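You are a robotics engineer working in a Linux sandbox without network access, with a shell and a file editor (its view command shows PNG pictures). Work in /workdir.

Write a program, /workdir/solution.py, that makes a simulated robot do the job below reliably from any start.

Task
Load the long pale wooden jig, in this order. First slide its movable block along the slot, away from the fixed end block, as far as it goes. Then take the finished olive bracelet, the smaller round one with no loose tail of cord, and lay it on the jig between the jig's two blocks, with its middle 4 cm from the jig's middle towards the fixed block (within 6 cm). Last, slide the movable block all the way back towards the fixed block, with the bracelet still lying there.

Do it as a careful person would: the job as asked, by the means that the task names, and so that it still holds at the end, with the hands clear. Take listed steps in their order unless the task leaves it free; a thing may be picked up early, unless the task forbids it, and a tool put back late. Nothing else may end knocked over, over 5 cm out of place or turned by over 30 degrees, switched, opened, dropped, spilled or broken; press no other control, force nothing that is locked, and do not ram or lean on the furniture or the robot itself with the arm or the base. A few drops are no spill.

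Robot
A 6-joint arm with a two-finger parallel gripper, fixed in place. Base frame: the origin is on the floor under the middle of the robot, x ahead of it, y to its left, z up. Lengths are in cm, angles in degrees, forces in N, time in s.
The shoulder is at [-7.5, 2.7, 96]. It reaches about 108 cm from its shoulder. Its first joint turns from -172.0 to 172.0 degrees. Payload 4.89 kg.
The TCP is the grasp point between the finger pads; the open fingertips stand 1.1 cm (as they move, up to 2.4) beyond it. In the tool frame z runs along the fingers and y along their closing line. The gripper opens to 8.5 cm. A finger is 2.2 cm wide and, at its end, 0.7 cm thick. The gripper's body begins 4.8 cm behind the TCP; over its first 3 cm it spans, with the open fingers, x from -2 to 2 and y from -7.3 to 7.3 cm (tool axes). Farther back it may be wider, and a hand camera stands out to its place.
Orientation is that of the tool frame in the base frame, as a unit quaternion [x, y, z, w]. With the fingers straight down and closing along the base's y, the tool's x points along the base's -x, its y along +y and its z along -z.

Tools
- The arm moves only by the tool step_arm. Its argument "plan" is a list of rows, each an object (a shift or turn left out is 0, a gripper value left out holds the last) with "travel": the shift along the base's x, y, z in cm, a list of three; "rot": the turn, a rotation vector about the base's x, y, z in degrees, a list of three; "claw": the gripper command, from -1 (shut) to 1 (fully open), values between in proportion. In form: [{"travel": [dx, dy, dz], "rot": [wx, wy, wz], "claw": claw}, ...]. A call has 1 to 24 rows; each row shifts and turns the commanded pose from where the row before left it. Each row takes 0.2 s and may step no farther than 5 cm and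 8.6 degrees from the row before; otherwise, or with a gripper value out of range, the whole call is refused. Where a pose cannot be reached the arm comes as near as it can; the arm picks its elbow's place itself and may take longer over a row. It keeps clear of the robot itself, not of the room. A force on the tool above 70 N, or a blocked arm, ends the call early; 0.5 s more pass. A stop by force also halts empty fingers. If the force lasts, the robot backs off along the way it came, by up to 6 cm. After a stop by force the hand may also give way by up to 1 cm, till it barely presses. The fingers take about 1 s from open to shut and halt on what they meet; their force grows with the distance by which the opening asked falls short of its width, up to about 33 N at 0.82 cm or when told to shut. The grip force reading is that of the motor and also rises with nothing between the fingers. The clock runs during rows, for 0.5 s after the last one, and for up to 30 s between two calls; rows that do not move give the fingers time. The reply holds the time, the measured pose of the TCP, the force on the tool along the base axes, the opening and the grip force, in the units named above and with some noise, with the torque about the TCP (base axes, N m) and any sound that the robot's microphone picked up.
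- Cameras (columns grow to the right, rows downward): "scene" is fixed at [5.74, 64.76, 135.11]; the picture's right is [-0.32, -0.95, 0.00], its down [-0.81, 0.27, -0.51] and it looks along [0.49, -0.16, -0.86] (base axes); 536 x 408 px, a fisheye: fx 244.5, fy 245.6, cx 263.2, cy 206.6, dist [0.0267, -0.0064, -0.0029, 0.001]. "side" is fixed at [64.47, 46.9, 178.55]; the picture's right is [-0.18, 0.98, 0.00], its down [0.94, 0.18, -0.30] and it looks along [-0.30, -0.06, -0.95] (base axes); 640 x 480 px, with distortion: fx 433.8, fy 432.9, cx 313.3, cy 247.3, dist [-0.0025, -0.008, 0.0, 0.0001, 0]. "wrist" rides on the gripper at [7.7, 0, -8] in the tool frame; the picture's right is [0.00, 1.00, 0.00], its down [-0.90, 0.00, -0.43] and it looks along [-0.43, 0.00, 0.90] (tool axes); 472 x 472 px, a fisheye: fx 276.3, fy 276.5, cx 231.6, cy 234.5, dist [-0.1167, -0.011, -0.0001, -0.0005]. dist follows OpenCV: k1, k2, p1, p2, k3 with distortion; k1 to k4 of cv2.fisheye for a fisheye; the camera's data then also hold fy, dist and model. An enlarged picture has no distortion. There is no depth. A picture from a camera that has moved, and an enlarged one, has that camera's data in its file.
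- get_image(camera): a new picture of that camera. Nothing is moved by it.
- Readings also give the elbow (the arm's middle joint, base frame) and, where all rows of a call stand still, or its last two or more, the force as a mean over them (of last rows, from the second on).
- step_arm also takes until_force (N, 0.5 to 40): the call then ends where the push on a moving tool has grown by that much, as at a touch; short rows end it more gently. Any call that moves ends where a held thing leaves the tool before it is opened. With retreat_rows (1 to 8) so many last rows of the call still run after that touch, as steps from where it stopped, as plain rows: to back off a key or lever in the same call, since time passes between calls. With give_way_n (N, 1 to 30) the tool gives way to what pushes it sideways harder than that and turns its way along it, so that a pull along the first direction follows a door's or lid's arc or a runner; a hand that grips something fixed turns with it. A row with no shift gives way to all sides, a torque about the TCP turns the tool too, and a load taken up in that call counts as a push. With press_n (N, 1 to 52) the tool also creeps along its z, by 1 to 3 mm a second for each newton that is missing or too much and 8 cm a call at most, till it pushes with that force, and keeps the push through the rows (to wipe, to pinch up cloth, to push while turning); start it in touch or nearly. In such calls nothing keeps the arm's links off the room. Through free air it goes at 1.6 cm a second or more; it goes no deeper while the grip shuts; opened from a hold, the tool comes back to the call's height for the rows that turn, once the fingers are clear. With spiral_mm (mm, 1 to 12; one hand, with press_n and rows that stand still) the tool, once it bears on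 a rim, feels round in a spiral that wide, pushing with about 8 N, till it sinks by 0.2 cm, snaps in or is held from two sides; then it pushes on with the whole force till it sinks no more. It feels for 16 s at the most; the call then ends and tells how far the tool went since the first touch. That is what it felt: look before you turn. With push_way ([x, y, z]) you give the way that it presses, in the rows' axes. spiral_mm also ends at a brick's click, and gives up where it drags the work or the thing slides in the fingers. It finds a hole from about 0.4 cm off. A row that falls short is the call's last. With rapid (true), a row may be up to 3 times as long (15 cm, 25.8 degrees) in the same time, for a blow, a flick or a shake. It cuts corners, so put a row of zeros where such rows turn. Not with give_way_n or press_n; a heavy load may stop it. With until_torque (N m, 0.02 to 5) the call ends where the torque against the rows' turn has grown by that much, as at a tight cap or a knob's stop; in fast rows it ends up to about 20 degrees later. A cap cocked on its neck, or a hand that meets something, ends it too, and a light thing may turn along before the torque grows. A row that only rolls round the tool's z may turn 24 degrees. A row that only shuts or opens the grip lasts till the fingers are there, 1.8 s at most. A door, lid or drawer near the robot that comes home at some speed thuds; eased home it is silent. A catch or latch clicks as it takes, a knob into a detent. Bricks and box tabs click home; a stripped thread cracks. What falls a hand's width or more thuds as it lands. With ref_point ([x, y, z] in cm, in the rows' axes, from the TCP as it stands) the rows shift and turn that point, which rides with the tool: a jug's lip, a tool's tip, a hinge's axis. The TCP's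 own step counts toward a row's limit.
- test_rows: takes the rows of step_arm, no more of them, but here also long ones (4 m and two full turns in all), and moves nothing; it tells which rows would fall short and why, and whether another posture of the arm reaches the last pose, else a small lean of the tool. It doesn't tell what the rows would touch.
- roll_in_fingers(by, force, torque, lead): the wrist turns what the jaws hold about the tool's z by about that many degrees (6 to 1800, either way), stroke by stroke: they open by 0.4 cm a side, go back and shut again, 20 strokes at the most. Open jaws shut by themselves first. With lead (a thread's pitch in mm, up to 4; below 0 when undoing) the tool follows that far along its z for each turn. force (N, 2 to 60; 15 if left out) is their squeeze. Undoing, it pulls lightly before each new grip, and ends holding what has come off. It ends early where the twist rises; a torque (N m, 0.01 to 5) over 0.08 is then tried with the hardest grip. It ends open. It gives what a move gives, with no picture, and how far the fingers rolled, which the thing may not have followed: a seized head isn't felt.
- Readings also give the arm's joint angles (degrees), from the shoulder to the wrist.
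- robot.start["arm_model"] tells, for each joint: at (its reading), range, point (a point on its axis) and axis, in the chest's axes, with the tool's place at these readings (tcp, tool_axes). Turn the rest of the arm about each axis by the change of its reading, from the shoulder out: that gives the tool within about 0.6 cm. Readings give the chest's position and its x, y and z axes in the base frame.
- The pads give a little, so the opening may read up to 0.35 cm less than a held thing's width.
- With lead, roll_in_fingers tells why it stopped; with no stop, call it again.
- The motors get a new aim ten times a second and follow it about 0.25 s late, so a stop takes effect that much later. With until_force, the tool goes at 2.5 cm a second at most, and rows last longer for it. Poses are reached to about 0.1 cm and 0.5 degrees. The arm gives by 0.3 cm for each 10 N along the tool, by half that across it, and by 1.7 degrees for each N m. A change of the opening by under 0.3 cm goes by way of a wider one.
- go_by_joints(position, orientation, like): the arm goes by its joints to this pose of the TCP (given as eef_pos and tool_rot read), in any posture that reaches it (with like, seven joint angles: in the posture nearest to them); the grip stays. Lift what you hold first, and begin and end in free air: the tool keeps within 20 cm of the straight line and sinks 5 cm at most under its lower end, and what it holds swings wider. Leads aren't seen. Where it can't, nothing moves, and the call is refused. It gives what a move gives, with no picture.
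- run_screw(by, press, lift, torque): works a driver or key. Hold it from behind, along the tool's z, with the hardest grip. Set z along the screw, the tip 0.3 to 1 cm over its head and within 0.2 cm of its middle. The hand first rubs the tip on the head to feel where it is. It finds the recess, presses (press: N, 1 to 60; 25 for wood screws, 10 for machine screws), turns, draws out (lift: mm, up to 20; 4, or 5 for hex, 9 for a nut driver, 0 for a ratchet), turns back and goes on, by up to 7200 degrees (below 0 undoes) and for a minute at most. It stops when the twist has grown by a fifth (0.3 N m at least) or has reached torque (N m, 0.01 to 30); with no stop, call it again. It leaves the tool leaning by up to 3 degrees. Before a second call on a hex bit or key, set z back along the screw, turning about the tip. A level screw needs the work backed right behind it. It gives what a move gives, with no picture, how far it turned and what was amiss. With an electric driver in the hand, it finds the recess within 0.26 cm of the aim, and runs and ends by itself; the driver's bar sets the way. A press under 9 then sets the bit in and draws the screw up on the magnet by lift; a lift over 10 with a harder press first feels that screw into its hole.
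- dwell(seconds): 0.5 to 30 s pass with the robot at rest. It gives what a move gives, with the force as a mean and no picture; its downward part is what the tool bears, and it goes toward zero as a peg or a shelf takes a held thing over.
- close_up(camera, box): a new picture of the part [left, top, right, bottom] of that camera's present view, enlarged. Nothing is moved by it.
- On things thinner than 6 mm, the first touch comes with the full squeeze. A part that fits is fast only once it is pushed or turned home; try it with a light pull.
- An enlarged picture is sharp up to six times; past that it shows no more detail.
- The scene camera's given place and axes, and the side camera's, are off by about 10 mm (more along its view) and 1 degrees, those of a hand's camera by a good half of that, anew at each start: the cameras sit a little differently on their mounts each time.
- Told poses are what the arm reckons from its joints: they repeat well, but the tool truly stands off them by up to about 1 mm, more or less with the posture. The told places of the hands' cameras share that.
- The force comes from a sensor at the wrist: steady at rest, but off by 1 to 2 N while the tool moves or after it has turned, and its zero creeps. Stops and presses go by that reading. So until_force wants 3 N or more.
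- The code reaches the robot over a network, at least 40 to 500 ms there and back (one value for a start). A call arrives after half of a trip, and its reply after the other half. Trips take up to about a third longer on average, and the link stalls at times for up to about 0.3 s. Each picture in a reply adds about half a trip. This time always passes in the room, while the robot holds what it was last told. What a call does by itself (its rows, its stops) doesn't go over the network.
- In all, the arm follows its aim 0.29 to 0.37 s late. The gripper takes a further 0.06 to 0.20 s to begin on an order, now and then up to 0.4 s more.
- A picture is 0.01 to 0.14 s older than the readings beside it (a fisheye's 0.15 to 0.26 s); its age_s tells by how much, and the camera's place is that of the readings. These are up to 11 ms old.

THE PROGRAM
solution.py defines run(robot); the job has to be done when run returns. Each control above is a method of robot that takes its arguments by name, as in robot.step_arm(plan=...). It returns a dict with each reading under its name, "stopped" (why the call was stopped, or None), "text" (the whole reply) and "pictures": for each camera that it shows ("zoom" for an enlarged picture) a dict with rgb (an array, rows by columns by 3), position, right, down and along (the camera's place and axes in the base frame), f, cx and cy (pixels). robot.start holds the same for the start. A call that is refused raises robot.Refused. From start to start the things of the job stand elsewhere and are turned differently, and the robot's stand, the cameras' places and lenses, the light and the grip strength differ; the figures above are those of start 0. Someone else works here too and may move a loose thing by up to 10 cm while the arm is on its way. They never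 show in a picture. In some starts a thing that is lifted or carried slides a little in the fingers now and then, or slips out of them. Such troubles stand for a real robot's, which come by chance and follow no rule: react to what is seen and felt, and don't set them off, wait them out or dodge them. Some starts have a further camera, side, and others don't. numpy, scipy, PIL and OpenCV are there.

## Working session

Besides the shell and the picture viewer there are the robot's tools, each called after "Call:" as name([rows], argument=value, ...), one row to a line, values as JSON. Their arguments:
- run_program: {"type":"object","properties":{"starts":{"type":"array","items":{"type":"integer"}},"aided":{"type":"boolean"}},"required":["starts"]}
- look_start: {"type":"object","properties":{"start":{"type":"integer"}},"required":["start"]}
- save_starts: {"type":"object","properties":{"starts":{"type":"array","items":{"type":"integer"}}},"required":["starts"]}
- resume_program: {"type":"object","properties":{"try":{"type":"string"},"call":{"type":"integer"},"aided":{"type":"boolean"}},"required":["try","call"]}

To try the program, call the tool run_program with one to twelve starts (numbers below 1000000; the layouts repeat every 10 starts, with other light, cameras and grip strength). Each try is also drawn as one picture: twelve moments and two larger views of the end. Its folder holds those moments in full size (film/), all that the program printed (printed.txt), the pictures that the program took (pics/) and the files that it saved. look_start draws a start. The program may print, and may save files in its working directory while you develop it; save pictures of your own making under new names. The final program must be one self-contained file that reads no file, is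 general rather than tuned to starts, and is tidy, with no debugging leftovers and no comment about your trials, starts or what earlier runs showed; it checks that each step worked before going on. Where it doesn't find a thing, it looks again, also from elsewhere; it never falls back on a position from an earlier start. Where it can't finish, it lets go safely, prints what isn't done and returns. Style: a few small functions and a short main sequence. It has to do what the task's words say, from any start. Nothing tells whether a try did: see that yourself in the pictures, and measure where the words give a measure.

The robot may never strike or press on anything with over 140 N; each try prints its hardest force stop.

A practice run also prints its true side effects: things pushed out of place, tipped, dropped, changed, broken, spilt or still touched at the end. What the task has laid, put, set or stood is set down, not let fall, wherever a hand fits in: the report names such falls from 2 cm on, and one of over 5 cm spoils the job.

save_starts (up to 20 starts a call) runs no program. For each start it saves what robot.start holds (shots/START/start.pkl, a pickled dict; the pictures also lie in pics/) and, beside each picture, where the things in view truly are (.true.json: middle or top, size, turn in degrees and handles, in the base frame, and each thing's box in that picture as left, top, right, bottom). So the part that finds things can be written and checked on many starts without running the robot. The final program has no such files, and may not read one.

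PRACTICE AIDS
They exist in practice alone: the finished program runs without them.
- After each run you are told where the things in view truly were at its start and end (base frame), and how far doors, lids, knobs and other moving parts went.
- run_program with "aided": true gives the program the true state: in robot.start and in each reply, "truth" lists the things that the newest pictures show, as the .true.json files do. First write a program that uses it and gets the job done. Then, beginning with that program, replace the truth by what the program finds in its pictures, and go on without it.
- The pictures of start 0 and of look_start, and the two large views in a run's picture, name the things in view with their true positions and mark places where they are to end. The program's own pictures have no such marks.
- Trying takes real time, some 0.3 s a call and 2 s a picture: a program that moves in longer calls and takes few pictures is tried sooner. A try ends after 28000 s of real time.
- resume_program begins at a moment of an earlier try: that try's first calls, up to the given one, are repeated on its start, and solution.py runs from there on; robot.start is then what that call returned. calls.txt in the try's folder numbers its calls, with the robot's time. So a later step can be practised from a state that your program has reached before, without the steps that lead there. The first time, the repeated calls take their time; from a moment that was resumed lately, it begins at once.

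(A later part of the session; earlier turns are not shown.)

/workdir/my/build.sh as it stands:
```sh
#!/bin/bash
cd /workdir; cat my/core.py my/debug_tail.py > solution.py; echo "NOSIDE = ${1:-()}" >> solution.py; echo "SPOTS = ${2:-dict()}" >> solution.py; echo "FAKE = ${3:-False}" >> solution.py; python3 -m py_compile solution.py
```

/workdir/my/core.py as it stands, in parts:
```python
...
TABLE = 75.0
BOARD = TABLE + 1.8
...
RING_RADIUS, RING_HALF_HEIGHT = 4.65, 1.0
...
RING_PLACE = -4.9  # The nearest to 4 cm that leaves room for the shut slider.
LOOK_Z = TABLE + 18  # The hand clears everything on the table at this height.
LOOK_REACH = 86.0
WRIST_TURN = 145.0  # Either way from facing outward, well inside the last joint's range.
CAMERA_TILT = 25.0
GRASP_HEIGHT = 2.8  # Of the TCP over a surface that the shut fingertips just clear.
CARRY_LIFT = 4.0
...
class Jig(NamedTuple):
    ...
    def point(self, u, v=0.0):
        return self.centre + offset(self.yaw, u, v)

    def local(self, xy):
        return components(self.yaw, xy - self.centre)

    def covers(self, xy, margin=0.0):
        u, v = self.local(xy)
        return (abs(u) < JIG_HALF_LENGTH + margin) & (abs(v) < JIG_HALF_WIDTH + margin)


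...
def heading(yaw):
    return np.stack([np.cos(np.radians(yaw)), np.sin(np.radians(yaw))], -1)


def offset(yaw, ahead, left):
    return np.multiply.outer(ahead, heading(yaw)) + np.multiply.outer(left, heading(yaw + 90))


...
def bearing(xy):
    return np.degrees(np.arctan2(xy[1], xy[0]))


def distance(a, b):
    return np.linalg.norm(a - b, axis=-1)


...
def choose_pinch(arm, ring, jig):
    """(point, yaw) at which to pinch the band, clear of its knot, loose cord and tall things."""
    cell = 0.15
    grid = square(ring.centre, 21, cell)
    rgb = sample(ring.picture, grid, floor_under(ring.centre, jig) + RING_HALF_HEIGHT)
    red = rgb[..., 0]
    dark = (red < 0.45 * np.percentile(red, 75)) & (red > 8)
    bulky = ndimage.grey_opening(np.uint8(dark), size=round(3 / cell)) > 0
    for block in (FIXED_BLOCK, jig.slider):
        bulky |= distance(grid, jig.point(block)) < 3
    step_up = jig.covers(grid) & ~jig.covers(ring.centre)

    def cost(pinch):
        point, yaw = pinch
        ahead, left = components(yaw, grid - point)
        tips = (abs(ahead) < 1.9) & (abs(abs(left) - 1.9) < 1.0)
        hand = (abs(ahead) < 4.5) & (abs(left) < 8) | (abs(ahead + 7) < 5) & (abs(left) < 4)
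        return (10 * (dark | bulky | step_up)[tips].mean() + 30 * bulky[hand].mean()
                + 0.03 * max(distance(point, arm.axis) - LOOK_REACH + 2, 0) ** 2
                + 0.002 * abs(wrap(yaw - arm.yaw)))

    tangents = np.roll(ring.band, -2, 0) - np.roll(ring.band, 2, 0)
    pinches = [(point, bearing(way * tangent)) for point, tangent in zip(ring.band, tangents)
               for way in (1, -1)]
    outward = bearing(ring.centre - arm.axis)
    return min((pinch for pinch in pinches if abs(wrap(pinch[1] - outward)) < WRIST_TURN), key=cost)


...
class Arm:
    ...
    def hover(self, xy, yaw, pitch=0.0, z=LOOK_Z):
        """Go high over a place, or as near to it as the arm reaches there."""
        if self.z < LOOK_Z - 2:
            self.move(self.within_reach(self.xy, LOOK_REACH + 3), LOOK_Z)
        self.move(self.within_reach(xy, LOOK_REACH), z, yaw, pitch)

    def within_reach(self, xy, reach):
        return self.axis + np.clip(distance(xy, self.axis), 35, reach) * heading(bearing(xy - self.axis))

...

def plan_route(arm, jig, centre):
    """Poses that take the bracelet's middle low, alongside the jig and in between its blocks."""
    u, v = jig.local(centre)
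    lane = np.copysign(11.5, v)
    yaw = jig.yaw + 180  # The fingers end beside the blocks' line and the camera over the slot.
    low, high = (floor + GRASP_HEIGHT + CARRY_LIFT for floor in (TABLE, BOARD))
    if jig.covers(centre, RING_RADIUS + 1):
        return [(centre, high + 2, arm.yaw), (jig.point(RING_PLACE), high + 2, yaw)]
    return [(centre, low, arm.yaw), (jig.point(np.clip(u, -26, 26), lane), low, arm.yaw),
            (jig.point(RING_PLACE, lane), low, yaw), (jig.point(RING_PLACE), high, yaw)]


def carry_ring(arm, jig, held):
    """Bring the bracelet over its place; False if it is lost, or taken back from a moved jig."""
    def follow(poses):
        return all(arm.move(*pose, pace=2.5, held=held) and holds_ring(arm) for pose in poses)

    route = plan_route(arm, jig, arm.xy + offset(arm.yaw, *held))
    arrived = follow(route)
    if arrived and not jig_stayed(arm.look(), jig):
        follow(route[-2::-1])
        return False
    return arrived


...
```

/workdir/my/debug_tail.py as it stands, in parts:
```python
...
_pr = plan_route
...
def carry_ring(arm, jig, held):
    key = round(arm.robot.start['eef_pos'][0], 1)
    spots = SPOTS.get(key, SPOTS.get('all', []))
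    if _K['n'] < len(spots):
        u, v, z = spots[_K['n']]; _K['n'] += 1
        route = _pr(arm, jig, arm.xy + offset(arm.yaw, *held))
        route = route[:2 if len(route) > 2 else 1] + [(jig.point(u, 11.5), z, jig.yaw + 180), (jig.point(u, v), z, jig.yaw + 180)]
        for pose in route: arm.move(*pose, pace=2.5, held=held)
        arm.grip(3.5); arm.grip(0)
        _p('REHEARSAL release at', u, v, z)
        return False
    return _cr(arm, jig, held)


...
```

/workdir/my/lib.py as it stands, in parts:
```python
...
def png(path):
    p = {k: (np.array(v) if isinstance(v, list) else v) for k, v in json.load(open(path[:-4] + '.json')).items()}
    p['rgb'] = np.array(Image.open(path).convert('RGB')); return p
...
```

```bash
cd /workdir && sed -n 10,32p runs/010_start14/log.txt | cut -c1-150; grep -c "out of reach" runs/010_start14/log.txt; cp my/core.py solution.py; python3 -m pyflakes solution.py 2>&1 | head; awk 'length>104' solution.py; wc -l solution.py; grep -n "print\|open(" solution.py
```

```text
view_jig -> (pic, Jig[10.42 76.99] yaw -47.4 sc 0.994 sl 6.00)    TRUE bracelet[10.5, 76.3, 78.4] -47.0/0 jig slid[14.6, 71.9, 78.3] 4.0/ finished[65.
calibrate -> Jig[10.61 76.29] yaw -47.5 sc 0.990 sl 5.95    TRUE bracelet[10.5, 76.3, 78.4] -47.0/0 jig slid[14.6, 71.9, 78.3] 4.0/ finished[65.9, 59.
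   step 1 t 28.5 [17.61, 68.66, 92.98] j6 110.3 F [-1.0, 1.6, -0.2] w 8.51 0.1  
view_jig -> (pic, Jig[10.62 76.29] yaw -47.5 sc 1.000 sl 5.95)    TRUE bracelet[10.5, 76.3, 78.4] -47.0/0 jig slid[14.6, 71.9, 78.3] 4.0/ finished[65.
   step 4 t 32.2 [14.6, 71.88, 84.83] j6 119.7 F [-1.3, 1.1, 0.8] w 8.51 0.2  
jig_stayed -> False    TRUE bracelet[7.7, 71.4, 78.4] -44.0/0 jig slid[12.0, 67.3, 78.3] 4.0/ finished[65.9, 59.0, 75.9] -31.0/0
push_slider -> None    TRUE bracelet[7.7, 71.4, 78.4] -44.0/0 jig slid[12.0, 67.3, 78.3] 4.0/ finished[65.9, 59.0, 75.9] -31.0/0
   step 3 t 34.8 [14.62, 71.86, 93.01] j6 119.7 F [-1.2, 1.3, 0.2] w 8.51 0.1  
   step 4 t 36.4 [17.62, 68.61, 93.01] j6 110.4 F [-1.4, 1.5, -0.1] w 8.51 0.1  
   step 2 t 39.6 [15.35, 64.2, 92.99] j6 105.7 F [-1.1, 1.4, 0.1] w 8.51 0.1  
view_jig -> (pic, Jig[ 7.79 71.45] yaw -43.6 sc 1.002 sl 5.90)    TRUE bracelet[7.7, 71.4, 78.4] -44.0/0 jig slid[12.0, 67.3, 78.3] 4.0/ finished[65.9
   step 4 t 43.3 [12.08, 67.39, 84.84] j6 116.7 F [-0.9, 0.9, 0.7] w 8.51 0.1  
jig_stayed -> True    TRUE bracelet[7.7, 71.4, 78.4] -44.0/0 jig slid[12.0, 67.3, 78.3] 4.0/ finished[65.9, 59.0, 75.9] -31.0/0
   step 18 t 48.9 [12.1, 67.4, 79.58] j6 116.8 F [-0.7, 0.2, 0.4] w 8.51 0.1  
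jig_stayed -> True    TRUE bracelet[7.7, 71.4, 78.4] -44.0/0 jig slid[12.0, 67.3, 78.3] 4.0/ finished[65.9, 59.0, 75.9] -31.0/0
   step 1 t 52.5 [12.08, 67.39, 79.59] j6 116.8 F [-0.4, 1.1, 0.0] w 4.79 34.5  
   step 13 t 55.9 [15.34, 64.31, 79.59] j6 113.0 F [-1.6, 1.6, -0.4] w 4.79 34.1  
   step 1 t 57.5 [15.35, 64.29, 79.58] j6 113.0 F [-0.1, 0.1, -0.2] w 8.51 0.0  
push_slider -> None    TRUE bracelet[8.0, 71.1, 78.4] -43.0/0 jig slid[15.3, 64.3, 78.3] 8.0/ finished[65.9, 59.0, 75.9] -31.0/0
   step 4 t 59.0 [15.31, 64.27, 93.03] j6 113.0 F [0.3, -0.1, -0.8] w 8.51 0.0  
   step 4 t 60.5 [15.29, 64.28, 93.03] j6 105.8 F [-0.2, -0.4, -0.5] w 8.51 0.1  
view_jig -> (pic, Jig[ 8.13 71.13] yaw -43.3 sc 0.999 sl 10.00)    TRUE bracelet[8.0, 71.1, 78.4] -43.0/0 jig slid[15.3, 64.3, 78.3] 8.0/ finished[65.
   step 14 t 68.3 [66.44, 61.16, 92.93] j6 -8.6 F [1.5, -2.1, -0.7] w 8.51 0.1  
2
python3.13: No module named pyflakes
        return self.axis + np.clip(distance(xy, self.axis), 35, reach) * heading(bearing(xy - self.axis))
561 solution.py
555:                print("Done: the bracelet lies on the jig and the block is slid back.")
560:        print(f"Not done: {undone} ({trouble}).")
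```

```bash
cd /workdir && python3 - <<'E'
s = open('my/core.py').read()
s = s.replace("""        return self.axis + np.clip(distance(xy, self.axis), 35, reach) * heading(bearing(xy - self.axis))
""", """        radius = np.clip(distance(xy, self.axis), 35, reach)
        return self.axis + radius * heading(bearing(xy - self.axis))
""")
open('my/core.py','w').write(s)
E
cp my/core.py solution.py && python3 -m py_compile solution.py
```

```text
(no output)
```

Call:
run_program(starts=[140,241,342,443,544,645,746,847,948,1049])

```text
start 140: the program ran to its end; ended at 133 s after 89 calls; force stops 0; side effects: none; picture: runs/011_start140/film.png
truly, at the start (base frame, cm): jig slider middle [24.7, 55.9, 78.3], slid to 4.0 (shut 0.0, open 8.0); finished olive bracelet middle [68.7, 42.4, 75.9], turned 52.0 degrees; bracelet jig middle [20.5, 60.1, 78.4], turned -45.0 degrees; yellow lighter middle [35.9, 43.7, 75.6], turned -132.0 degrees; length of olive paracord middle [37.4, 63.8, 75.2]; length of olive paracord middle [36.8, 66.1, 75.2]
truly, at the end (base frame, cm): jig slider middle [21.9, 58.9, 78.3], slid to -0.0 (shut 0.0, open 8.0); finished olive bracelet middle [17.0, 64.2, 77.7], turned 153.0 degrees; bracelet jig middle [20.5, 60.3, 78.4], turned -45.0 degrees; lighter button middle [37.8, 46.8, 75.5], slid to -0.0 (shut 0.0, open 0.4); yellow lighter middle [35.9, 43.7, 75.6], turned -132.0 degrees; length of olive paracord middle [37.4, 63.8, 75.2]; length of olive paracord middle [36.8, 66.1, 75.2]; length of olive paracord middle [37.8, 72.5, 75.2]; length of olive paracord middle [38.5, 79.9, 75.2]; cord offcut middle [55.9, 41.3, 75.2]; cord offcut middle [58.8, 43.6, 75.2]; length of olive paracord middle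 [52.4, 75.6, 75.2]; length of olive paracord middle [52.2, 80.8, 75.4]; length of olive paracord middle [54.1, 79.8, 75.3]; length of olive paracord middle [52.7, 82.7, 75.4]; length of olive paracord middle [52.7, 82.6, 75.4]
truly, parts that move: jig slider slides from 0 (shut) to 80 (open) mm: 40 at the start, -0 to 80 on the way, -0 at the end; lighter button slides from 0 (shut) to 4 (open) mm: -0 at the start, -0 to -0 on the way, -0 at the end; phone side key slides from 0 (shut) to 2 (open) mm: -0 at the start, -0 to -0 on the way, -0 at the end; counter add key slides from 0 (shut) to 2 (open) mm: -0 at the start, -0 to -0 on the way, -0 at the end; counter clear key slides from 0 (shut) to 2 (open) mm: -0 at the start, -0 to -0 on the way, -0 at the end
Done: the bracelet lies on the jig and the block is slid back.

start 241: the program ran to its end; ended at 161 s after 96 calls; force stops 0; side effects: none; picture: runs/011_start241/film.png
truly, at the start (base frame, cm): jig slider middle [24.7, 62.9, 78.3], slid to 4.0 (shut 0.0, open 8.0); finished olive bracelet middle [72.1, 47.5, 75.9], turned -176.0 degrees; bracelet jig middle [20.5, 67.2, 78.4], turned -45.0 degrees
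truly, at the end (base frame, cm): jig slider middle [17.0, 67.0, 78.3], slid to -0.0 (shut 0.0, open 8.0); finished olive bracelet middle [11.8, 72.3, 77.7], turned -92.0 degrees; bracelet jig middle [15.6, 68.4, 78.4], turned -45.0 degrees; yellow lighter middle [35.9, 50.8, 75.6], turned -132.0 degrees; lighter button middle [37.8, 53.9, 75.5], slid to -0.0 (shut 0.0, open 0.4); length of olive paracord middle [37.4, 70.9, 75.2]; length of olive paracord middle [36.8, 73.2, 75.2]; length of olive paracord middle [37.8, 79.6, 75.2]; length of olive paracord middle [38.5, 87.0, 75.2]; cord offcut middle [55.9, 48.4, 75.2]; length of olive paracord middle [52.4, 82.7, 75.2]; cord offcut middle [58.8, 50.7, 75.2]; black buckle tongue middle [18.0, 98.3, 75.4], turned 25.0 degrees; black buckle middle [17.3, 99.8, 75.4], turned 25.0 degrees; length of olive paracord middle [52.2, 87.9, 75.4]; length of olive paracord middle [54.1, 86.9, 75.3]
truly, parts that move: jig slider slides from 0 (shut) to 80 (open) mm: 40 at the start, -0 to 80 on the way, -0 at the end; lighter button slides from 0 (shut) to 4 (open) mm: -0 at the start, -0 to -0 on the way, -0 at the end; phone side key slides from 0 (shut) to 2 (open) mm: -0 at the start, -0 to -0 on the way, -0 at the end; counter add key slides from 0 (shut) to 2 (open) mm: -0 at the start, -0 to -0 on the way, -0 at the end; counter clear key slides from 0 (shut) to 2 (open) mm: -0 at the start, -0 to -0 on the way, -0 at the end
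Done: the bracelet lies on the jig and the block is slid back.

start 342: the program ran to its end; ended at 144 s after 86 calls; force stops 0; side effects: none; picture: runs/011_start342/film.png
truly, at the start (base frame, cm): jig slider middle [24.7, 62.9, 78.3], slid to 4.0 (shut 0.0, open 8.0); finished olive bracelet middle [71.9, 51.9, 75.9], turned -84.0 degrees; bracelet jig middle [20.5, 67.2, 78.4], turned -45.0 degrees
truly, at the end (base frame, cm): jig slider middle [21.8, 65.8, 78.3], slid to -0.0 (shut 0.0, open 8.0); finished olive bracelet middle [17.1, 70.2, 77.7], turned 24.0 degrees; bracelet jig middle [20.4, 67.2, 78.4], turned -45.0 degrees; lighter button middle [37.8, 53.9, 75.5], slid to -0.0 (shut 0.0, open 0.4); yellow lighter middle [35.9, 50.8, 75.6], turned -132.0 degrees; length of olive paracord middle [37.4, 70.9, 75.2]; length of olive paracord middle [36.8, 73.2, 75.2]; length of olive paracord middle [37.7, 79.6, 75.2]; length of olive paracord middle [38.4, 87.0, 75.2]; cord offcut middle [55.8, 48.4, 75.2]; cord offcut middle [58.8, 50.7, 75.2]; length of olive paracord middle [52.4, 82.7, 75.2]; length of olive paracord middle [52.2, 87.9, 75.4]; length of olive paracord middle [54.1, 86.9, 75.3]; length of olive paracord middle [52.6, 89.8, 75.4]; length of olive paracord middle [52.6, 89.7, 75.4]
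truly, parts that move: jig slider slides from 0 (shut) to 80 (open) mm: 40 at the start, -0 to 80 on the way, -0 at the end; lighter button slides from 0 (shut) to 4 (open) mm: -0 at the start, -0 to -0 on the way, -0 at the end; phone side key slides from 0 (shut) to 2 (open) mm: -0 at the start, -0 to -0 on the way, -0 at the end; counter add key slides from 0 (shut) to 2 (open) mm: -0 at the start, -0 to -0 on the way, -0 at the end
Done: the bracelet lies on the jig and the block is slid back.

start 443: the program ran to its end; ended at 138 s after 89 calls; force stops 0; side effects: none; picture: runs/011_start443/film.png
truly, at the start (base frame, cm): jig slider middle [24.7, 62.9, 78.3], slid to 4.0 (shut 0.0, open 8.0); finished olive bracelet middle [76.4, 47.5, 75.9], turned 144.0 degrees; bracelet jig middle [20.5, 67.2, 78.4], turned -45.0 degrees; yellow lighter middle [35.9, 50.8, 75.6], turned -132.0 degrees
truly, at the end (base frame, cm): jig slider middle [21.7, 65.7, 78.3], slid to 0.0 (shut 0.0, open 8.0); finished olive bracelet middle [17.1, 70.5, 77.7], turned -126.0 degrees; bracelet jig middle [20.3, 67.1, 78.4], turned -45.0 degrees; lighter button middle [37.8, 53.9, 75.5], slid to -0.0 (shut 0.0, open 0.4); yellow lighter middle [35.9, 50.8, 75.6], turned -132.0 degrees; length of olive paracord middle [37.4, 70.9, 75.2]; length of olive paracord middle [36.8, 73.2, 75.2]; length of olive paracord middle [37.8, 79.6, 75.2]; length of olive paracord middle [38.5, 87.0, 75.2]; cord offcut middle [55.9, 48.4, 75.2]; cord offcut middle [58.8, 50.7, 75.2]; length of olive paracord middle [52.4, 82.7, 75.2]; length of olive paracord middle [52.2, 87.9, 75.4]; length of olive paracord middle [54.1, 86.9, 75.3]; length of olive paracord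 middle [52.7, 89.8, 75.4]; length of olive paracord middle [52.7, 89.7, 75.4]
truly, parts that move: jig slider slides from 0 (shut) to 80 (open) mm: 40 at the start, -0 to 80 on the way, 0 at the end; lighter button slides from 0 (shut) to 4 (open) mm: -0 at the start, -0 to -0 on the way, -0 at the end; phone side key slides from 0 (shut) to 2 (open) mm: -0 at the start, -0 to -0 on the way, -0 at the end; counter add key slides from 0 (shut) to 2 (open) mm: -0 at the start, -0 to -0 on the way, -0 at the end; counter clear key slides from 0 (shut) to 2 (open) mm: -0 at the start, -0 to -0 on the way, -0 at the end
Done: the bracelet lies on the jig and the block is slid back.

start 544: the program ran to its end; ended at 134 s after 99 calls; force stops 0; side effects: none; picture: runs/011_start544/film.png
truly, at the start (base frame, cm): jig slider middle [14.6, 71.9, 78.3], slid to 4.0 (shut 0.0, open 8.0); finished olive bracelet middle [66.0, 58.9, 75.9], turned -31.0 degrees; bracelet jig middle [10.5, 76.3, 78.4], turned -47.0 degrees; yellow lighter middle [35.9, 50.8, 75.6], turned -132.0 degrees; lighter button middle [37.8, 53.9, 75.5], slid to -0.0 (shut 0.0, open 0.4); cord offcut middle [55.9, 48.4, 75.2]; cord offcut middle [58.8, 50.7, 75.2]; length of olive paracord middle [37.4, 70.9, 75.2]; cracked phone middle [54.9, 28.7, 75.4], turned -47.0 degrees; bracelet tail middle [59.3, 33.0, 75.2]; length of olive paracord middle [36.8, 73.2, 75.2]
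truly, at the end (base frame, cm): jig slider middle [16.1, 69.0, 78.3], slid to -0.0 (shut 0.0, open 8.0); finished olive bracelet middle [11.5, 74.2, 77.7], turned 61.0 degrees; bracelet jig middle [14.7, 70.4, 78.4], turned -48.0 degrees; length of olive paracord middle [37.4, 70.9, 75.2]; lighter button middle [37.8, 53.9, 75.5], slid to -0.0 (shut 0.0, open 0.4); yellow lighter middle [35.9, 50.8, 75.6], turned -132.0 degrees; length of olive paracord middle [36.8, 73.2, 75.2]; length of olive paracord middle [37.8, 79.6, 75.2]; length of olive paracord middle [38.5, 87.0, 75.2]; black buckle tongue middle [18.0, 98.3, 75.4], turned 25.0 degrees; length of olive paracord middle [52.4, 82.7, 75.2]; cord offcut middle [55.9, 48.4, 75.2]; black buckle middle [17.3, 99.8, 75.4], turned 25.0 degrees; cord offcut middle [58.8, 50.7, 75.2]; length of olive paracord middle [52.2, 87.9, 75.4]; length of olive paracord middle [54.1, 86.9, 75.3]
truly, parts that move: jig slider slides from 0 (shut) to 80 (open) mm: 40 at the start, -0 to 80 on the way, -0 at the end; lighter button slides from 0 (shut) to 4 (open) mm: -0 at the start, -0 to -0 on the way, -0 at the end; counter add key slides from 0 (shut) to 2 (open) mm: -0 at the start, -0 to -0 on the way, -0 at the end; counter clear key slides from 0 (shut) to 2 (open) mm: -0 at the start, -0 to -0 on the way, -0 at the end; black buckle left prong turns from 0 (shut) to 11 (open) degrees: -0 at the start, -0 to -0 on the way, -0 at the end
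Done: the bracelet lies on the jig and the block is slid back.

start 645: the program ran to its end; ended at 121 s after 86 calls; force stops 0; side effects: none; picture: runs/011_start645/film.png
truly, at the start (base frame, cm): jig slider middle [28.3, 59.4, 78.3], slid to 4.0 (shut 0.0, open 8.0); finished olive bracelet middle [70.3, 57.6, 75.9], turned -26.0 degrees; bracelet jig middle [24.0, 63.6, 78.4], turned -45.0 degrees; yellow lighter middle [39.4, 47.2, 75.6], turned -132.0 degrees; lighter button middle [41.3, 50.4, 75.5], slid to -0.0 (shut 0.0, open 0.4)
truly, at the end (base frame, cm): jig slider middle [25.4, 62.2, 78.3], slid to -0.0 (shut 0.0, open 8.0); finished olive bracelet middle [20.9, 67.1, 77.7], turned 49.0 degrees; bracelet jig middle [24.0, 63.6, 78.4], turned -45.0 degrees; lighter button middle [41.3, 50.4, 75.5], slid to -0.0 (shut 0.0, open 0.4); yellow lighter middle [39.4, 47.2, 75.6], turned -132.0 degrees; length of olive paracord middle [41.0, 67.4, 75.2]; length of olive paracord middle [40.4, 69.6, 75.2]; length of olive paracord middle [41.3, 76.0, 75.2]; length of olive paracord middle [42.0, 83.5, 75.2]; cord offcut middle [59.4, 44.9, 75.2]; cord offcut middle [62.3, 47.1, 75.2]; length of olive paracord middle [56.0, 79.2, 75.2]; length of olive paracord middle [55.7, 84.3, 75.4]; length of olive paracord middle [57.6, 83.3, 75.3]; length of olive paracord middle [56.2, 86.3, 75.4]; length of olive paracord middle [56.2, 86.2, 75.4]
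truly, parts that move: jig slider slides from 0 (shut) to 80 (open) mm: 40 at the start, -0 to 80 on the way, -0 at the end; lighter button slides from 0 (shut) to 4 (open) mm: -0 at the start, -0 to -0 on the way, -0 at the end; counter add key slides from 0 (shut) to 2 (open) mm: -0 at the start, -0 to -0 on the way, -0 at the end; counter clear key slides from 0 (shut) to 2 (open) mm: -0 at the start, -0 to -0 on the way, -0 at the end
Done: the bracelet lies on the jig and the block is slid back.

start 746: the program ran to its end; ended at 452 s after 300 calls; force stops 0; side effects: none; picture: runs/011_start746/film.png
truly, at the start (base frame, cm): jig slider middle [24.7, 70.0, 78.3], slid to 4.0 (shut 0.0, open 8.0); finished olive bracelet middle [68.0, 62.3, 75.9], turned -114.0 degrees; bracelet jig middle [20.5, 74.2, 78.4], turned -45.0 degrees; yellow lighter middle [35.9, 57.9, 75.6], turned -132.0 degrees
truly, at the end (base frame, cm): jig slider middle [17.4, 76.3, 78.3], slid to 0.0 (shut 0.0, open 8.0); finished olive bracelet middle [12.9, 81.2, 77.7], turned 113.0 degrees; bracelet jig middle [16.0, 77.8, 78.4], turned -45.0 degrees; length of olive paracord middle [37.4, 78.0, 75.2]; length of olive paracord middle [36.8, 80.2, 75.2]; lighter button middle [37.8, 61.0, 75.5], slid to -0.0 (shut 0.0, open 0.4); yellow lighter middle [35.9, 57.9, 75.6], turned -132.0 degrees; length of olive paracord middle [37.8, 86.6, 75.2]; length of olive paracord middle [38.5, 94.1, 75.2]; length of olive paracord middle [52.4, 89.8, 75.2]; black buckle tongue middle [18.0, 105.4, 75.4], turned 25.0 degrees; cord offcut middle [55.9, 55.5, 75.2]; black buckle middle [17.3, 106.9, 75.4], turned 25.0 degrees; cord offcut middle [58.8,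 57.8, 75.2]; length of olive paracord middle [52.2, 94.9, 75.4]; length of olive paracord middle [54.1, 93.9, 75.3]
truly, parts that move: jig slider slides from 0 (shut) to 80 (open) mm: 40 at the start, -0 to 80 on the way, 0 at the end; lighter button slides from 0 (shut) to 4 (open) mm: -0 at the start, -0 to -0 on the way, -0 at the end; phone side key slides from 0 (shut) to 2 (open) mm: -0 at the start, -0 to -0 on the way, -0 at the end; counter add key slides from 0 (shut) to 2 (open) mm: -0 at the start, -0 to -0 on the way, -0 at the end; black buckle left prong turns from 0 (shut) to 11 (open) degrees: -0 at the start, -0 to -0 on the way, -0 at the end; counter clear key slides from 0 (shut) to 2 (open) mm: -0 at the start, -0 to -0 on the way, -0 at the end
Done: the bracelet lies on the jig and the block is slid back.

start 847: the program ran to its end; ended at 153 s after 96 calls; force stops 0; side effects: none; picture: runs/011_start847/film.png
truly, at the start (base frame, cm): jig slider middle [21.2, 59.4, 78.3], slid to 4.0 (shut 0.0, open 8.0); finished olive bracelet middle [70.4, 45.0, 75.9], turned 9.0 degrees; bracelet jig middle [17.0, 63.6, 78.4], turned -45.0 degrees; length of olive paracord middle [33.3, 69.6, 75.2]; length of olive paracord middle [33.9, 67.4, 75.2]; yellow lighter middle [32.3, 47.2, 75.6], turned -132.0 degrees; length of olive paracord middle [34.2, 76.0, 75.2]; black buckle tongue middle [14.4, 94.8, 75.4], turned 25.0 degrees; black buckle middle [13.7, 96.3, 75.4], turned 25.0 degrees; length of olive paracord middle [34.9, 83.5, 75.2]
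truly, at the end (base frame, cm): jig slider middle [11.5, 61.0, 78.3], slid to -0.0 (shut 0.0, open 8.0); finished olive bracelet middle [6.3, 65.3, 77.7], turned 122.0 degrees; bracelet jig middle [10.0, 62.3, 78.4], turned -40.0 degrees; yellow lighter middle [32.3, 47.2, 75.6], turned -132.0 degrees; lighter button middle [34.3, 50.4, 75.5], slid to -0.0 (shut 0.0, open 0.4); length of olive paracord middle [33.9, 67.4, 75.2]; length of olive paracord middle [33.3, 69.6, 75.2]; length of olive paracord middle [34.2, 76.0, 75.2]; length of olive paracord middle [34.9, 83.5, 75.2]; cord offcut middle [52.3, 44.9, 75.2]; cord offcut middle [55.3, 47.1, 75.2]; length of olive paracord middle [48.9, 79.2, 75.2]; black buckle tongue middle [14.4, 94.8, 75.4], turned 25.0 degrees; black buckle middle [13.7, 96.3, 75.4], turned 25.0 degrees
truly, parts that move: jig slider slides from 0 (shut) to 80 (open) mm: 40 at the start, -0 to 80 on the way, -0 at the end; lighter button slides from 0 (shut) to 4 (open) mm: -0 at the start, -0 to -0 on the way, -0 at the end; phone side key slides from 0 (shut) to 2 (open) mm: -0 at the start, -0 to -0 on the way, -0 at the end; counter add key slides from 0 (shut) to 2 (open) mm: -0 at the start, -0 to -0 on the way, -0 at the end
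Done: the bracelet lies on the jig and the block is slid back.

start 948: the program ran to its end; ended at 145 s after 86 calls; force stops 0; side effects: none; picture: runs/011_start948/film.png
truly, at the start (base frame, cm): jig slider middle [24.7, 62.9, 78.3], slid to 4.0 (shut 0.0, open 8.0); finished olive bracelet middle [68.0, 45.6, 75.9], turned 42.0 degrees; bracelet jig middle [20.5, 67.2, 78.4], turned -45.0 degrees
truly, at the end (base frame, cm): jig slider middle [22.1, 65.7, 78.3], slid to -0.0 (shut 0.0, open 8.0); finished olive bracelet middle [17.8, 70.6, 77.7], turned 137.0 degrees; bracelet jig middle [20.6, 67.2, 78.4], turned -45.0 degrees; lighter button middle [37.8, 53.9, 75.5], slid to -0.0 (shut 0.0, open 0.4); yellow lighter middle [35.9, 50.8, 75.6], turned -132.0 degrees; length of olive paracord middle [37.4, 70.9, 75.2]; length of olive paracord middle [36.8, 73.2, 75.2]; length of olive paracord middle [37.8, 79.6, 75.2]; length of olive paracord middle [38.5, 87.0, 75.2]; cord offcut middle [55.9, 48.4, 75.2]; cord offcut middle [58.8, 50.7, 75.2]; length of olive paracord middle [52.4, 82.7, 75.2]; length of olive paracord middle [52.2, 87.9, 75.4]; length of olive paracord middle [54.1, 86.9, 75.3]; length of olive paracord middle [52.7, 89.8, 75.4]; length of olive paracord middle [52.7, 89.7, 75.4]
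truly, parts that move: jig slider slides from 0 (shut) to 80 (open) mm: 40 at the start, -0 to 80 on the way, -0 at the end; lighter button slides from 0 (shut) to 4 (open) mm: -0 at the start, -0 to -0 on the way, -0 at the end; phone side key slides from 0 (shut) to 2 (open) mm: -0 at the start, -0 to -0 on the way, -0 at the end
Done: the bracelet lies on the jig and the block is slid back.

start 1049: the program ran to its end; ended at 137 s after 86 calls; force stops 0; side effects: none; picture: runs/011_start1049/film.png
truly, at the start (base frame, cm): jig slider middle [24.7, 62.9, 78.3], slid to 4.0 (shut 0.0, open 8.0); finished olive bracelet middle [71.3, 46.9, 75.9], turned -38.0 degrees; bracelet jig middle [20.5, 67.2, 78.4], turned -45.0 degrees
truly, at the end (base frame, cm): jig slider middle [21.9, 66.0, 78.3], slid to -0.0 (shut 0.0, open 8.0); finished olive bracelet middle [17.3, 70.8, 77.7], turned 60.0 degrees; bracelet jig middle [20.4, 67.4, 78.4], turned -45.0 degrees; lighter button middle [37.8, 53.9, 75.5], slid to -0.0 (shut 0.0, open 0.4); yellow lighter middle [35.9, 50.8, 75.6], turned -132.0 degrees; length of olive paracord middle [37.4, 70.9, 75.2]; length of olive paracord middle [36.8, 73.2, 75.2]; length of olive paracord middle [37.8, 79.6, 75.2]; length of olive paracord middle [38.5, 87.0, 75.2]; cord offcut middle [55.9, 48.4, 75.2]; cord offcut middle [58.8, 50.7, 75.2]; length of olive paracord middle [52.4, 82.7, 75.2]; length of olive paracord middle [52.2, 87.9, 75.4]; length of olive paracord middle [54.1, 86.9, 75.3]; length of olive paracord middle [52.7, 89.8, 75.4]; length of olive paracord middle [52.7, 89.7, 75.4]
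truly, parts that move: jig slider slides from 0 (shut) to 80 (open) mm: 40 at the start, -0 to 80 on the way, -0 at the end; lighter button slides from 0 (shut) to 4 (open) mm: -0 at the start, -0 to -0 on the way, -0 at the end; phone side key slides from 0 (shut) to 2 (open) mm: -0 at the start, -0 to -0 on the way, -0 at the end; counter add key slides from 0 (shut) to 2 (open) mm: -0 at the start, -0 to -0 on the way, -0 at the end; counter clear key slides from 0 (shut) to 2 (open) mm: -0 at the start, -0 to -0 on the way, -0 at the end
Done: the bracelet lies on the jig and the block is slid back.
```

```bash
cd /workdir && head -5 runs/011_start746/calls.txt | cut -c1-250; cat > my/l746.py <<'E'
import sys, glob; sys.path.insert(0,'my')
from lib import *
for f in sorted(glob.glob('runs/011_start746/pics/*wrist.png')):
    p=png(f); print(f[-13:-10], np.round(p['position'],1), round(float(np.degrees(np.arctan2(p['right'][1],p['right'][0])))-90), 'down' if p['along'][2]<-.99 else '', end=' | ')
E
python3 my/l746.py
```

```text
1 1.4 s step_arm
2 2.5 s dwell
3 2.6 s get_image
4 2.7 s get_image
5 2.8 s get_image
000 [ -5.4  54.  111.9] 0  | 003 [ -5.4  54.  111.9] 0  | 009 [ 25.3  69.4 103.4] -45 down | 012 [ 25.6  69.7 103.4] -45 down | 016 [ 25.6  71.  103.4] 44 down | 020 [ 25.7  69.8 103.4] -45 down | 023 [ 25.3  69.5 103.4] -46 down | 027 [19.2 75.5 92.7] -46  | 032 [ 25.4  69.5 103.5] -45 down | 035 [ 20.9  73.  103.4] -45 down | 039 [14.9 79.1 92.7] -45  | 043 [14.9 79.1 87.5] -45  | 052 [ 20.8  73.1 103.4] -45 down | 054 [ 20.8  73.1 103.4] -45 down | 060 [ 61.   55.6 100.9] 45  | 064 [ 61.9  54.9 101. ] 17  | 068 [62.  55.  92.5] 17  | 072 [62.  55.  85.8] 17  | 089 [ 21.   72.7 103.5] -46 down | 091 [ 21.   72.7 103.5] -46 down | 097 [ 21.   76.9 100.9] 79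  | 101 [ 20.9  78.1 100.9] 46  | 105 [20.8 78.6 92.4] 46  | 109 [20.9 78.6 85.8] 46  | 124 [ 21.1  72.8 103.4] -45 down | 126 [ 21.1  72.8 103.4] -45 down | 131 [ 19.8  77.1 100.9] 80  | 136 [ 15.9  80.6 101. ] 20  | 139 [15.9 80.7 92.4] 20  | 143 [16.  80.8 85.8] 20  | 157 [ 21.   72.6 103.3] -45 down | 159 [ 21.   72.6 103.3] -45 down | 164 [ 19.6  77.2 101. ] 80  | 169 [ 14.3  83.1 100.9] 8  | 172 [14.  83.2 92.5] 8  | 175 [14.  83.2 85.8] 8  | 189 [ 21.   72.6 103.5] -45 down | 191 [ 21.   72.6 103.5] -45 down | 196 [ 18.9  77.4 101. ] 80  | 200 [ 14.8  82.2 100.9] 15  | 204 [14.8 82.3 92.4] 15  | 207 [14.9 82.2 85.8] 15  | 221 [ 21.1  72.7 103.5] -45 down | 223 [ 21.1  72.7 103.5] -45 down | 228 [ 19.4  77.2 101. ] 80  | 232 [ 18.2  79.1 100.9] 41  | 235 [18.4 80.  92.4] 41  | 239 [18.4 80.  85.8] 41  | 252 [ 21.1  72.8 103.5] -45 down | 254 [ 21.1  72.8 103.5] -45 down | 259 [ 18.9  77.3 101. ] 80  | 263 [ 14.3  82.3 100.9] 10  | 266 [14.2 82.5 92.4] 10  | 270 [14.2 82.5 85.8] 10  | 283 [ 21.   72.8 103.5] -45 down | 285 [ 21.   72.8 103.5] -45 down | 290 [ 19.2  77.2 101. ] 80  | 294 [ 27.8  83.3 100.9] -188  | 297 [28.  83.5 92.5] -188  | 301 [28.  83.5 85.8] -188  | 308 [15.  72.6 91.5] -226  | 318 [ 21.1  72.7 103.4] -45 down | 320 [ 21.1  72.7 103.4] -45 down | 323 [ 21.   72.8 103.4] -45 down | 326 [17.9 76.  92.8] -46  | 329 [17.9 75.9 87.6] -46  | 337 [ 21.   72.8 103.4] -46 down | 339 [ 21.   72.8 103.4] -46 down | 
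```

View /workdir/runs/011_start746/film.png

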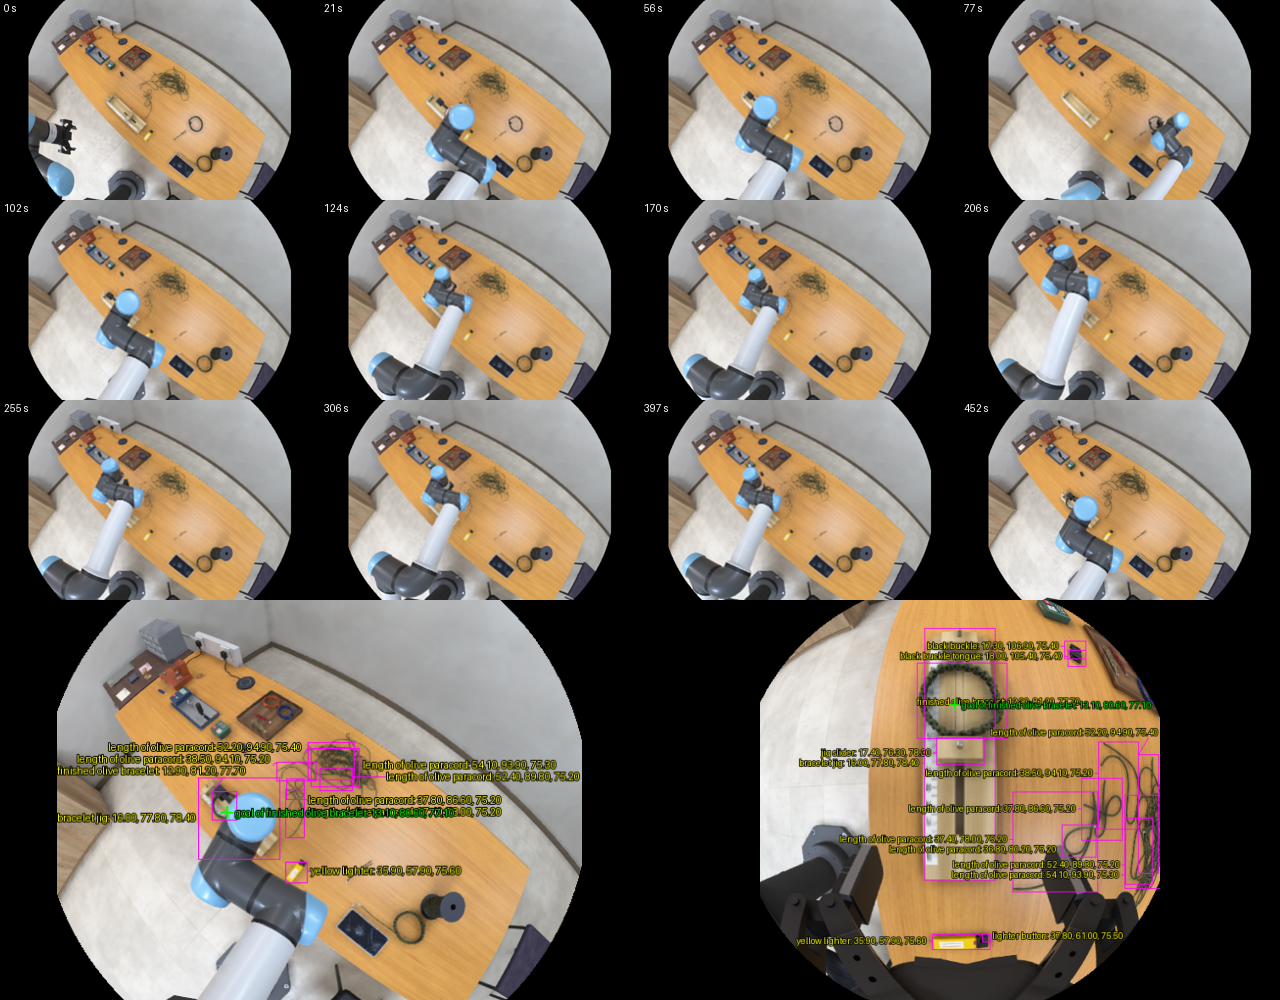

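```bash
cd /workdir && cp my/core.py my/core_v3.py && my/build.sh
```

```text
(no output)
```

Call:
run_program(starts=[746], aided=true)

```text
start 746: the program ran to its end; ended at 126 s after 86 calls; force stops 0; side effects: none; picture: runs/012_start746/film.png
truly, at the start (base frame, cm): jig slider middle [24.7, 70.0, 78.3], slid to 4.0 (shut 0.0, open 8.0); finished olive bracelet middle [68.0, 62.3, 75.9], turned -114.0 degrees; bracelet jig middle [20.5, 74.2, 78.4], turned -45.0 degrees; yellow lighter middle [35.9, 57.9, 75.6], turned -132.0 degrees
truly, at the end (base frame, cm): jig slider middle [21.8, 72.7, 78.3], slid to 0.0 (shut 0.0, open 8.0); finished olive bracelet middle [17.3, 77.3, 77.7], turned 28.0 degrees; bracelet jig middle [20.4, 74.2, 78.4], turned -45.0 degrees; lighter button middle [37.8, 61.0, 75.5], slid to -0.0 (shut 0.0, open 0.4); yellow lighter middle [35.9, 57.9, 75.6], turned -132.0 degrees; length of olive paracord middle [37.4, 78.0, 75.2]; length of olive paracord middle [36.8, 80.2, 75.2]; length of olive paracord middle [37.8, 86.6, 75.2]; length of olive paracord middle [38.5, 94.1, 75.2]; cord offcut middle [55.9, 55.5, 75.2]; cord offcut middle [58.8, 57.8, 75.2]; length of olive paracord middle [52.4, 89.8, 75.2]; length of olive paracord middle [52.2, 94.9, 75.4]; length of olive paracord middle [54.1, 93.9, 75.3]; length of olive paracord middle [52.7, 96.9, 75.4]; length of olive paracord middle [52.7, 96.8, 75.4]
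truly, parts that move: jig slider slides from 0 (shut) to 80 (open) mm: 40 at the start, -0 to 80 on the way, 0 at the end; lighter button slides from 0 (shut) to 4 (open) mm: -0 at the start, -0 to -0 on the way, -0 at the end; phone side key slides from 0 (shut) to 2 (open) mm: -0 at the start, -0 to -0 on the way, -0 at the end; counter add key slides from 0 (shut) to 2 (open) mm: -0 at the start, -0 to -0 on the way, -0 at the end
Done: the bracelet lies on the jig and the block is slid back.
{'push_slider': 2, 'pick_ring': 1, 'carry_ring': 1, 'view_jig': 9}
```

```bash
cd /workdir && awk '/^choose_pinch/{f=1} f{print}' runs/012_start746/log.txt | sed -e 's/jig slid[^f]*//' | grep -E "choose|pick_ring|carry_ring|let_go|reach|stopped" | cut -c1-330 | head -30
```

```text
choose_pinch -> ([68.   57.03], -3.12)    TRUE bracelet[20.6, 74.0, 78.4] -45.0/0 finished[68.0, 62.3, 75.9] -114.0/0
pick_ring -> (-0.21, 4.94)    TRUE bracelet[20.6, 74.0, 78.4] -45.0/0 finished[67.5, 62.1, 75.9] -109.0/0
carry_ring -> True    TRUE bracelet[20.6, 74.0, 78.4] -45.0/0 finished[17.4, 77.1, 81.8] 27.0/1
   step 20 t 83.3 [20.63, 81.26, 80.1] j6 -63.8 F [-0.1, 0.7, 4.2] w 0.85 24.5 stopped in row 15: the force on the tool changed by as much as was ask 
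let_go -> None    TRUE bracelet[20.6, 74.0, 78.4] -45.0/0 finished[17.5, 77.2, 77.7] 28.0/0
```

```bash
cd /workdir && sed -n 58,76p runs/011_start746/calls.txt | tr '\n' ';'; cat > solution.py <<'E'
def run(robot):
    print(robot.start["text"][:900])
E
```

```text
58 76.5 s step_arm;59 77.7 s dwell;60 77.7 s get_image;61 79.2 s step_arm;62 80.3 s step_arm;63 83.2 s step_arm;64 87.1 s step_arm;65 90.7 s step_arm;66 92.2 s step_arm;67 93.7 s step_arm;68 94.6 s step_arm;69 96.2 s step_arm;70 101.7 s step_arm;71 102.6 s step_arm;72 103.7 s dwell;73 103.7 s get_image;74 105.5 s dwell;75 105.6 s get_image;76 105.7 s get_image;
```

Call:
resume_program(try="011_start746", call=64)

```text
start 746: the program ran to its end; ended at 87 s after 0 calls; force stops 0; side effects: bracelet is still touched; picture: runs/013_start746/film.png
truly, at the start (base frame, cm): jig slider middle [24.7, 70.0, 78.3], slid to 4.0 (shut 0.0, open 8.0); finished olive bracelet middle [68.0, 62.3, 75.9], turned -114.0 degrees; bracelet jig middle [20.5, 74.2, 78.4], turned -45.0 degrees; yellow lighter middle [35.9, 57.9, 75.6], turned -132.0 degrees
truly, at the end (base frame, cm): jig slider middle [23.3, 70.5, 78.3], slid to 8.0 (shut 0.0, open 8.0); finished olive bracelet middle [22.9, 86.6, 79.8], turned -3.0 degrees; bracelet jig middle [16.3, 77.6, 78.4], turned -45.0 degrees; length of olive paracord middle [37.8, 86.6, 75.2]; length of olive paracord middle [38.5, 94.1, 75.2]; length of olive paracord middle [36.8, 80.2, 75.2]; length of olive paracord middle [37.4, 78.0, 75.2]; black buckle tongue middle [18.0, 105.4, 75.4], turned 25.0 degrees; black buckle middle [17.3, 106.9, 75.4], turned 25.0 degrees; length of olive paracord middle [52.4, 89.8, 75.2]; length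 of olive paracord middle [52.2, 94.9, 75.4]; length of olive paracord middle [52.7, 96.9, 75.4]; length of olive paracord middle [52.7, 96.8, 75.4]; length of olive paracord middle [52.0, 99.5, 75.3]; length of olive paracord middle [53.4, 96.7, 75.4]; length of olive paracord middle [54.1, 93.9, 75.3]
truly, parts that move: jig slider slides from 0 (shut) to 80 (open) mm: 40 at the start, 40 to 80 on the way, 80 at the end
time: 87.1
eef_pos: [27.14, 89.64, 81.74]
tool_rot: [0.884, -0.467, -0.002, -0.004]
contact_force: [1.6, 1.8, -1.8]
moment: [-0.26, 0.28, 0.04]
grip_width: 0.88
grasp_force: 24.3
joint angles: [68.3, 79.3, 0.0, 7.9, 87.7, 89.8, -56.0]
elbow: [20.79, 39.11, 103.9]
out of reach, approached as far as the arm can: row 16 (row 16: joint 3 at its end (1 is at the shoulder); short by 1.3 cm and 3.0 degrees)
joints allow a turn about the tool's z of: [230.0, -110.0]
chest position: [0.0, -0.0, 95.99]
chest axes: [[1.0, 0.0001, 0.0], [-0.0001, 1.0, 0.0], [0.0, 0.0, 1.0]]
```

```bash
cd /workdir && python3 - <<'E'
s = open('my/core.py').read()
old = s[s.index("    tangents = np.roll(ring.band, -2, 0)"):s.index("    outward = bearing(ring.centre - arm.axis)")]
new = '''    way = np.sign(jig.local(arm.axis)[1])  # So that the fingers end on the jig's near side.
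    tangents = way * (np.roll(ring.band, -2, 0) - np.roll(ring.band, 2, 0))
    pinches = zip(ring.band, bearing(tangents.T))
'''
s = s.replace(old, new)
s = s.replace("LOOK_REACH = 86.0\n", "LOOK_REACH, LOW_REACH = 86.0, 89.5  # From the first joint's axis, with the fingers down.\n")
s = s.replace("self.within_reach(self.xy, LOOK_REACH + 3)", "self.within_reach(self.xy, LOW_REACH)")
a = s.index('def plan_route(')
b = s.index('def carry_ring(')
s = s[:a] + '''def plan_route(arm, jig, held):
    """Poses that take the bracelet's middle low, alongside the jig and in between its blocks."""
    def beside(u, yaw):
        overhang = offset(yaw, *held)
        lane = jig.point(np.clip(u, -26, 26), np.copysign(11.5, jig.local(centre)[1]))
        return arm.within_reach(lane - overhang, LOW_REACH) + overhang, low, yaw

    centre, place = arm.xy + offset(arm.yaw, *held), jig.point(RING_PLACE)
    facing = jig.yaw + 180  # The fingers end beside the blocks' line and the camera over the slot.
    low, high = (floor + GRASP_HEIGHT + CARRY_LIFT for floor in (TABLE, BOARD))
    if jig.covers(centre, RING_RADIUS + 1):
        return [(centre, high + 2, arm.yaw), (place, high + 2, facing)]
    return [(centre, low, arm.yaw), beside(jig.local(centre)[0], arm.yaw),
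            beside(RING_PLACE, facing), (place, high, facing)]


''' + s[b:]
s = s.replace("route = plan_route(arm, jig, arm.xy + offset(arm.yaw, *held))", "route = plan_route(arm, jig, held)")
open('my/core.py','w').write(s)
t = open('my/debug_tail.py').read().replace("_pr(arm, jig, arm.xy + offset(arm.yaw, *held))", "_pr(arm, jig, held)")
open('my/debug_tail.py','w').write(t)
E
my/build.sh; sed -n 18,24p runs/011_start746/calls.txt
```

```text
18 24.4 s step_arm
19 25.5 s dwell
20 25.6 s get_image
21 28.0 s step_arm
22 29.1 s dwell
23 29.1 s get_image
24 30.4 s step_arm
```

Call:
resume_program(try="011_start746", call=24, aided=true)

```text
start 746: the program ran to its end; ended at 154 s after 85 calls; force stops 0; side effects: none; picture: runs/014_start746/film.png
truly, at the start (base frame, cm): jig slider middle [24.7, 70.0, 78.3], slid to 4.0 (shut 0.0, open 8.0); finished olive bracelet middle [68.0, 62.3, 75.9], turned -114.0 degrees; bracelet jig middle [20.5, 74.2, 78.4], turned -45.0 degrees; yellow lighter middle [35.9, 57.9, 75.6], turned -132.0 degrees
truly, at the end (base frame, cm): jig slider middle [17.3, 76.3, 78.3], slid to -0.0 (shut 0.0, open 8.0); finished olive bracelet middle [12.1, 81.7, 77.7], turned -94.0 degrees; bracelet jig middle [15.9, 77.7, 78.4], turned -45.0 degrees; length of olive paracord middle [37.4, 78.0, 75.2]; length of olive paracord middle [36.8, 80.2, 75.2]; lighter button middle [37.8, 61.0, 75.5], slid to -0.0 (shut 0.0, open 0.4); yellow lighter middle [35.9, 57.9, 75.6], turned -132.0 degrees; length of olive paracord middle [37.8, 86.6, 75.2]; length of olive paracord middle [38.5, 94.1, 75.2]; length of olive paracord middle [52.4, 89.8, 75.2]; black buckle tongue middle [18.0, 105.4, 75.4],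 turned 25.0 degrees; cord offcut middle [55.9, 55.5, 75.2]; black buckle middle [17.3, 106.9, 75.4], turned 25.0 degrees; cord offcut middle [58.8, 57.8, 75.2]; length of olive paracord middle [52.2, 94.9, 75.4]; length of olive paracord middle [54.1, 93.9, 75.3]
truly, parts that move: jig slider slides from 0 (shut) to 80 (open) mm: 40 at the start, -0 to 80 on the way, -0 at the end; lighter button slides from 0 (shut) to 4 (open) mm: -0 at the start, -0 to -0 on the way, -0 at the end; phone side key slides from 0 (shut) to 2 (open) mm: -0 at the start, -0 to -0 on the way, -0 at the end; counter add key slides from 0 (shut) to 2 (open) mm: -0 at the start, -0 to -0 on the way, -0 at the end; counter clear key slides from 0 (shut) to 2 (open) mm: -0 at the start, -0 to -0 on the way, -0 at the end
Done: the bracelet lies on the jig and the block is slid back.
{'push_slider': 2, 'pick_ring': 1, 'carry_ring': 1, 'view_jig': 9}
```

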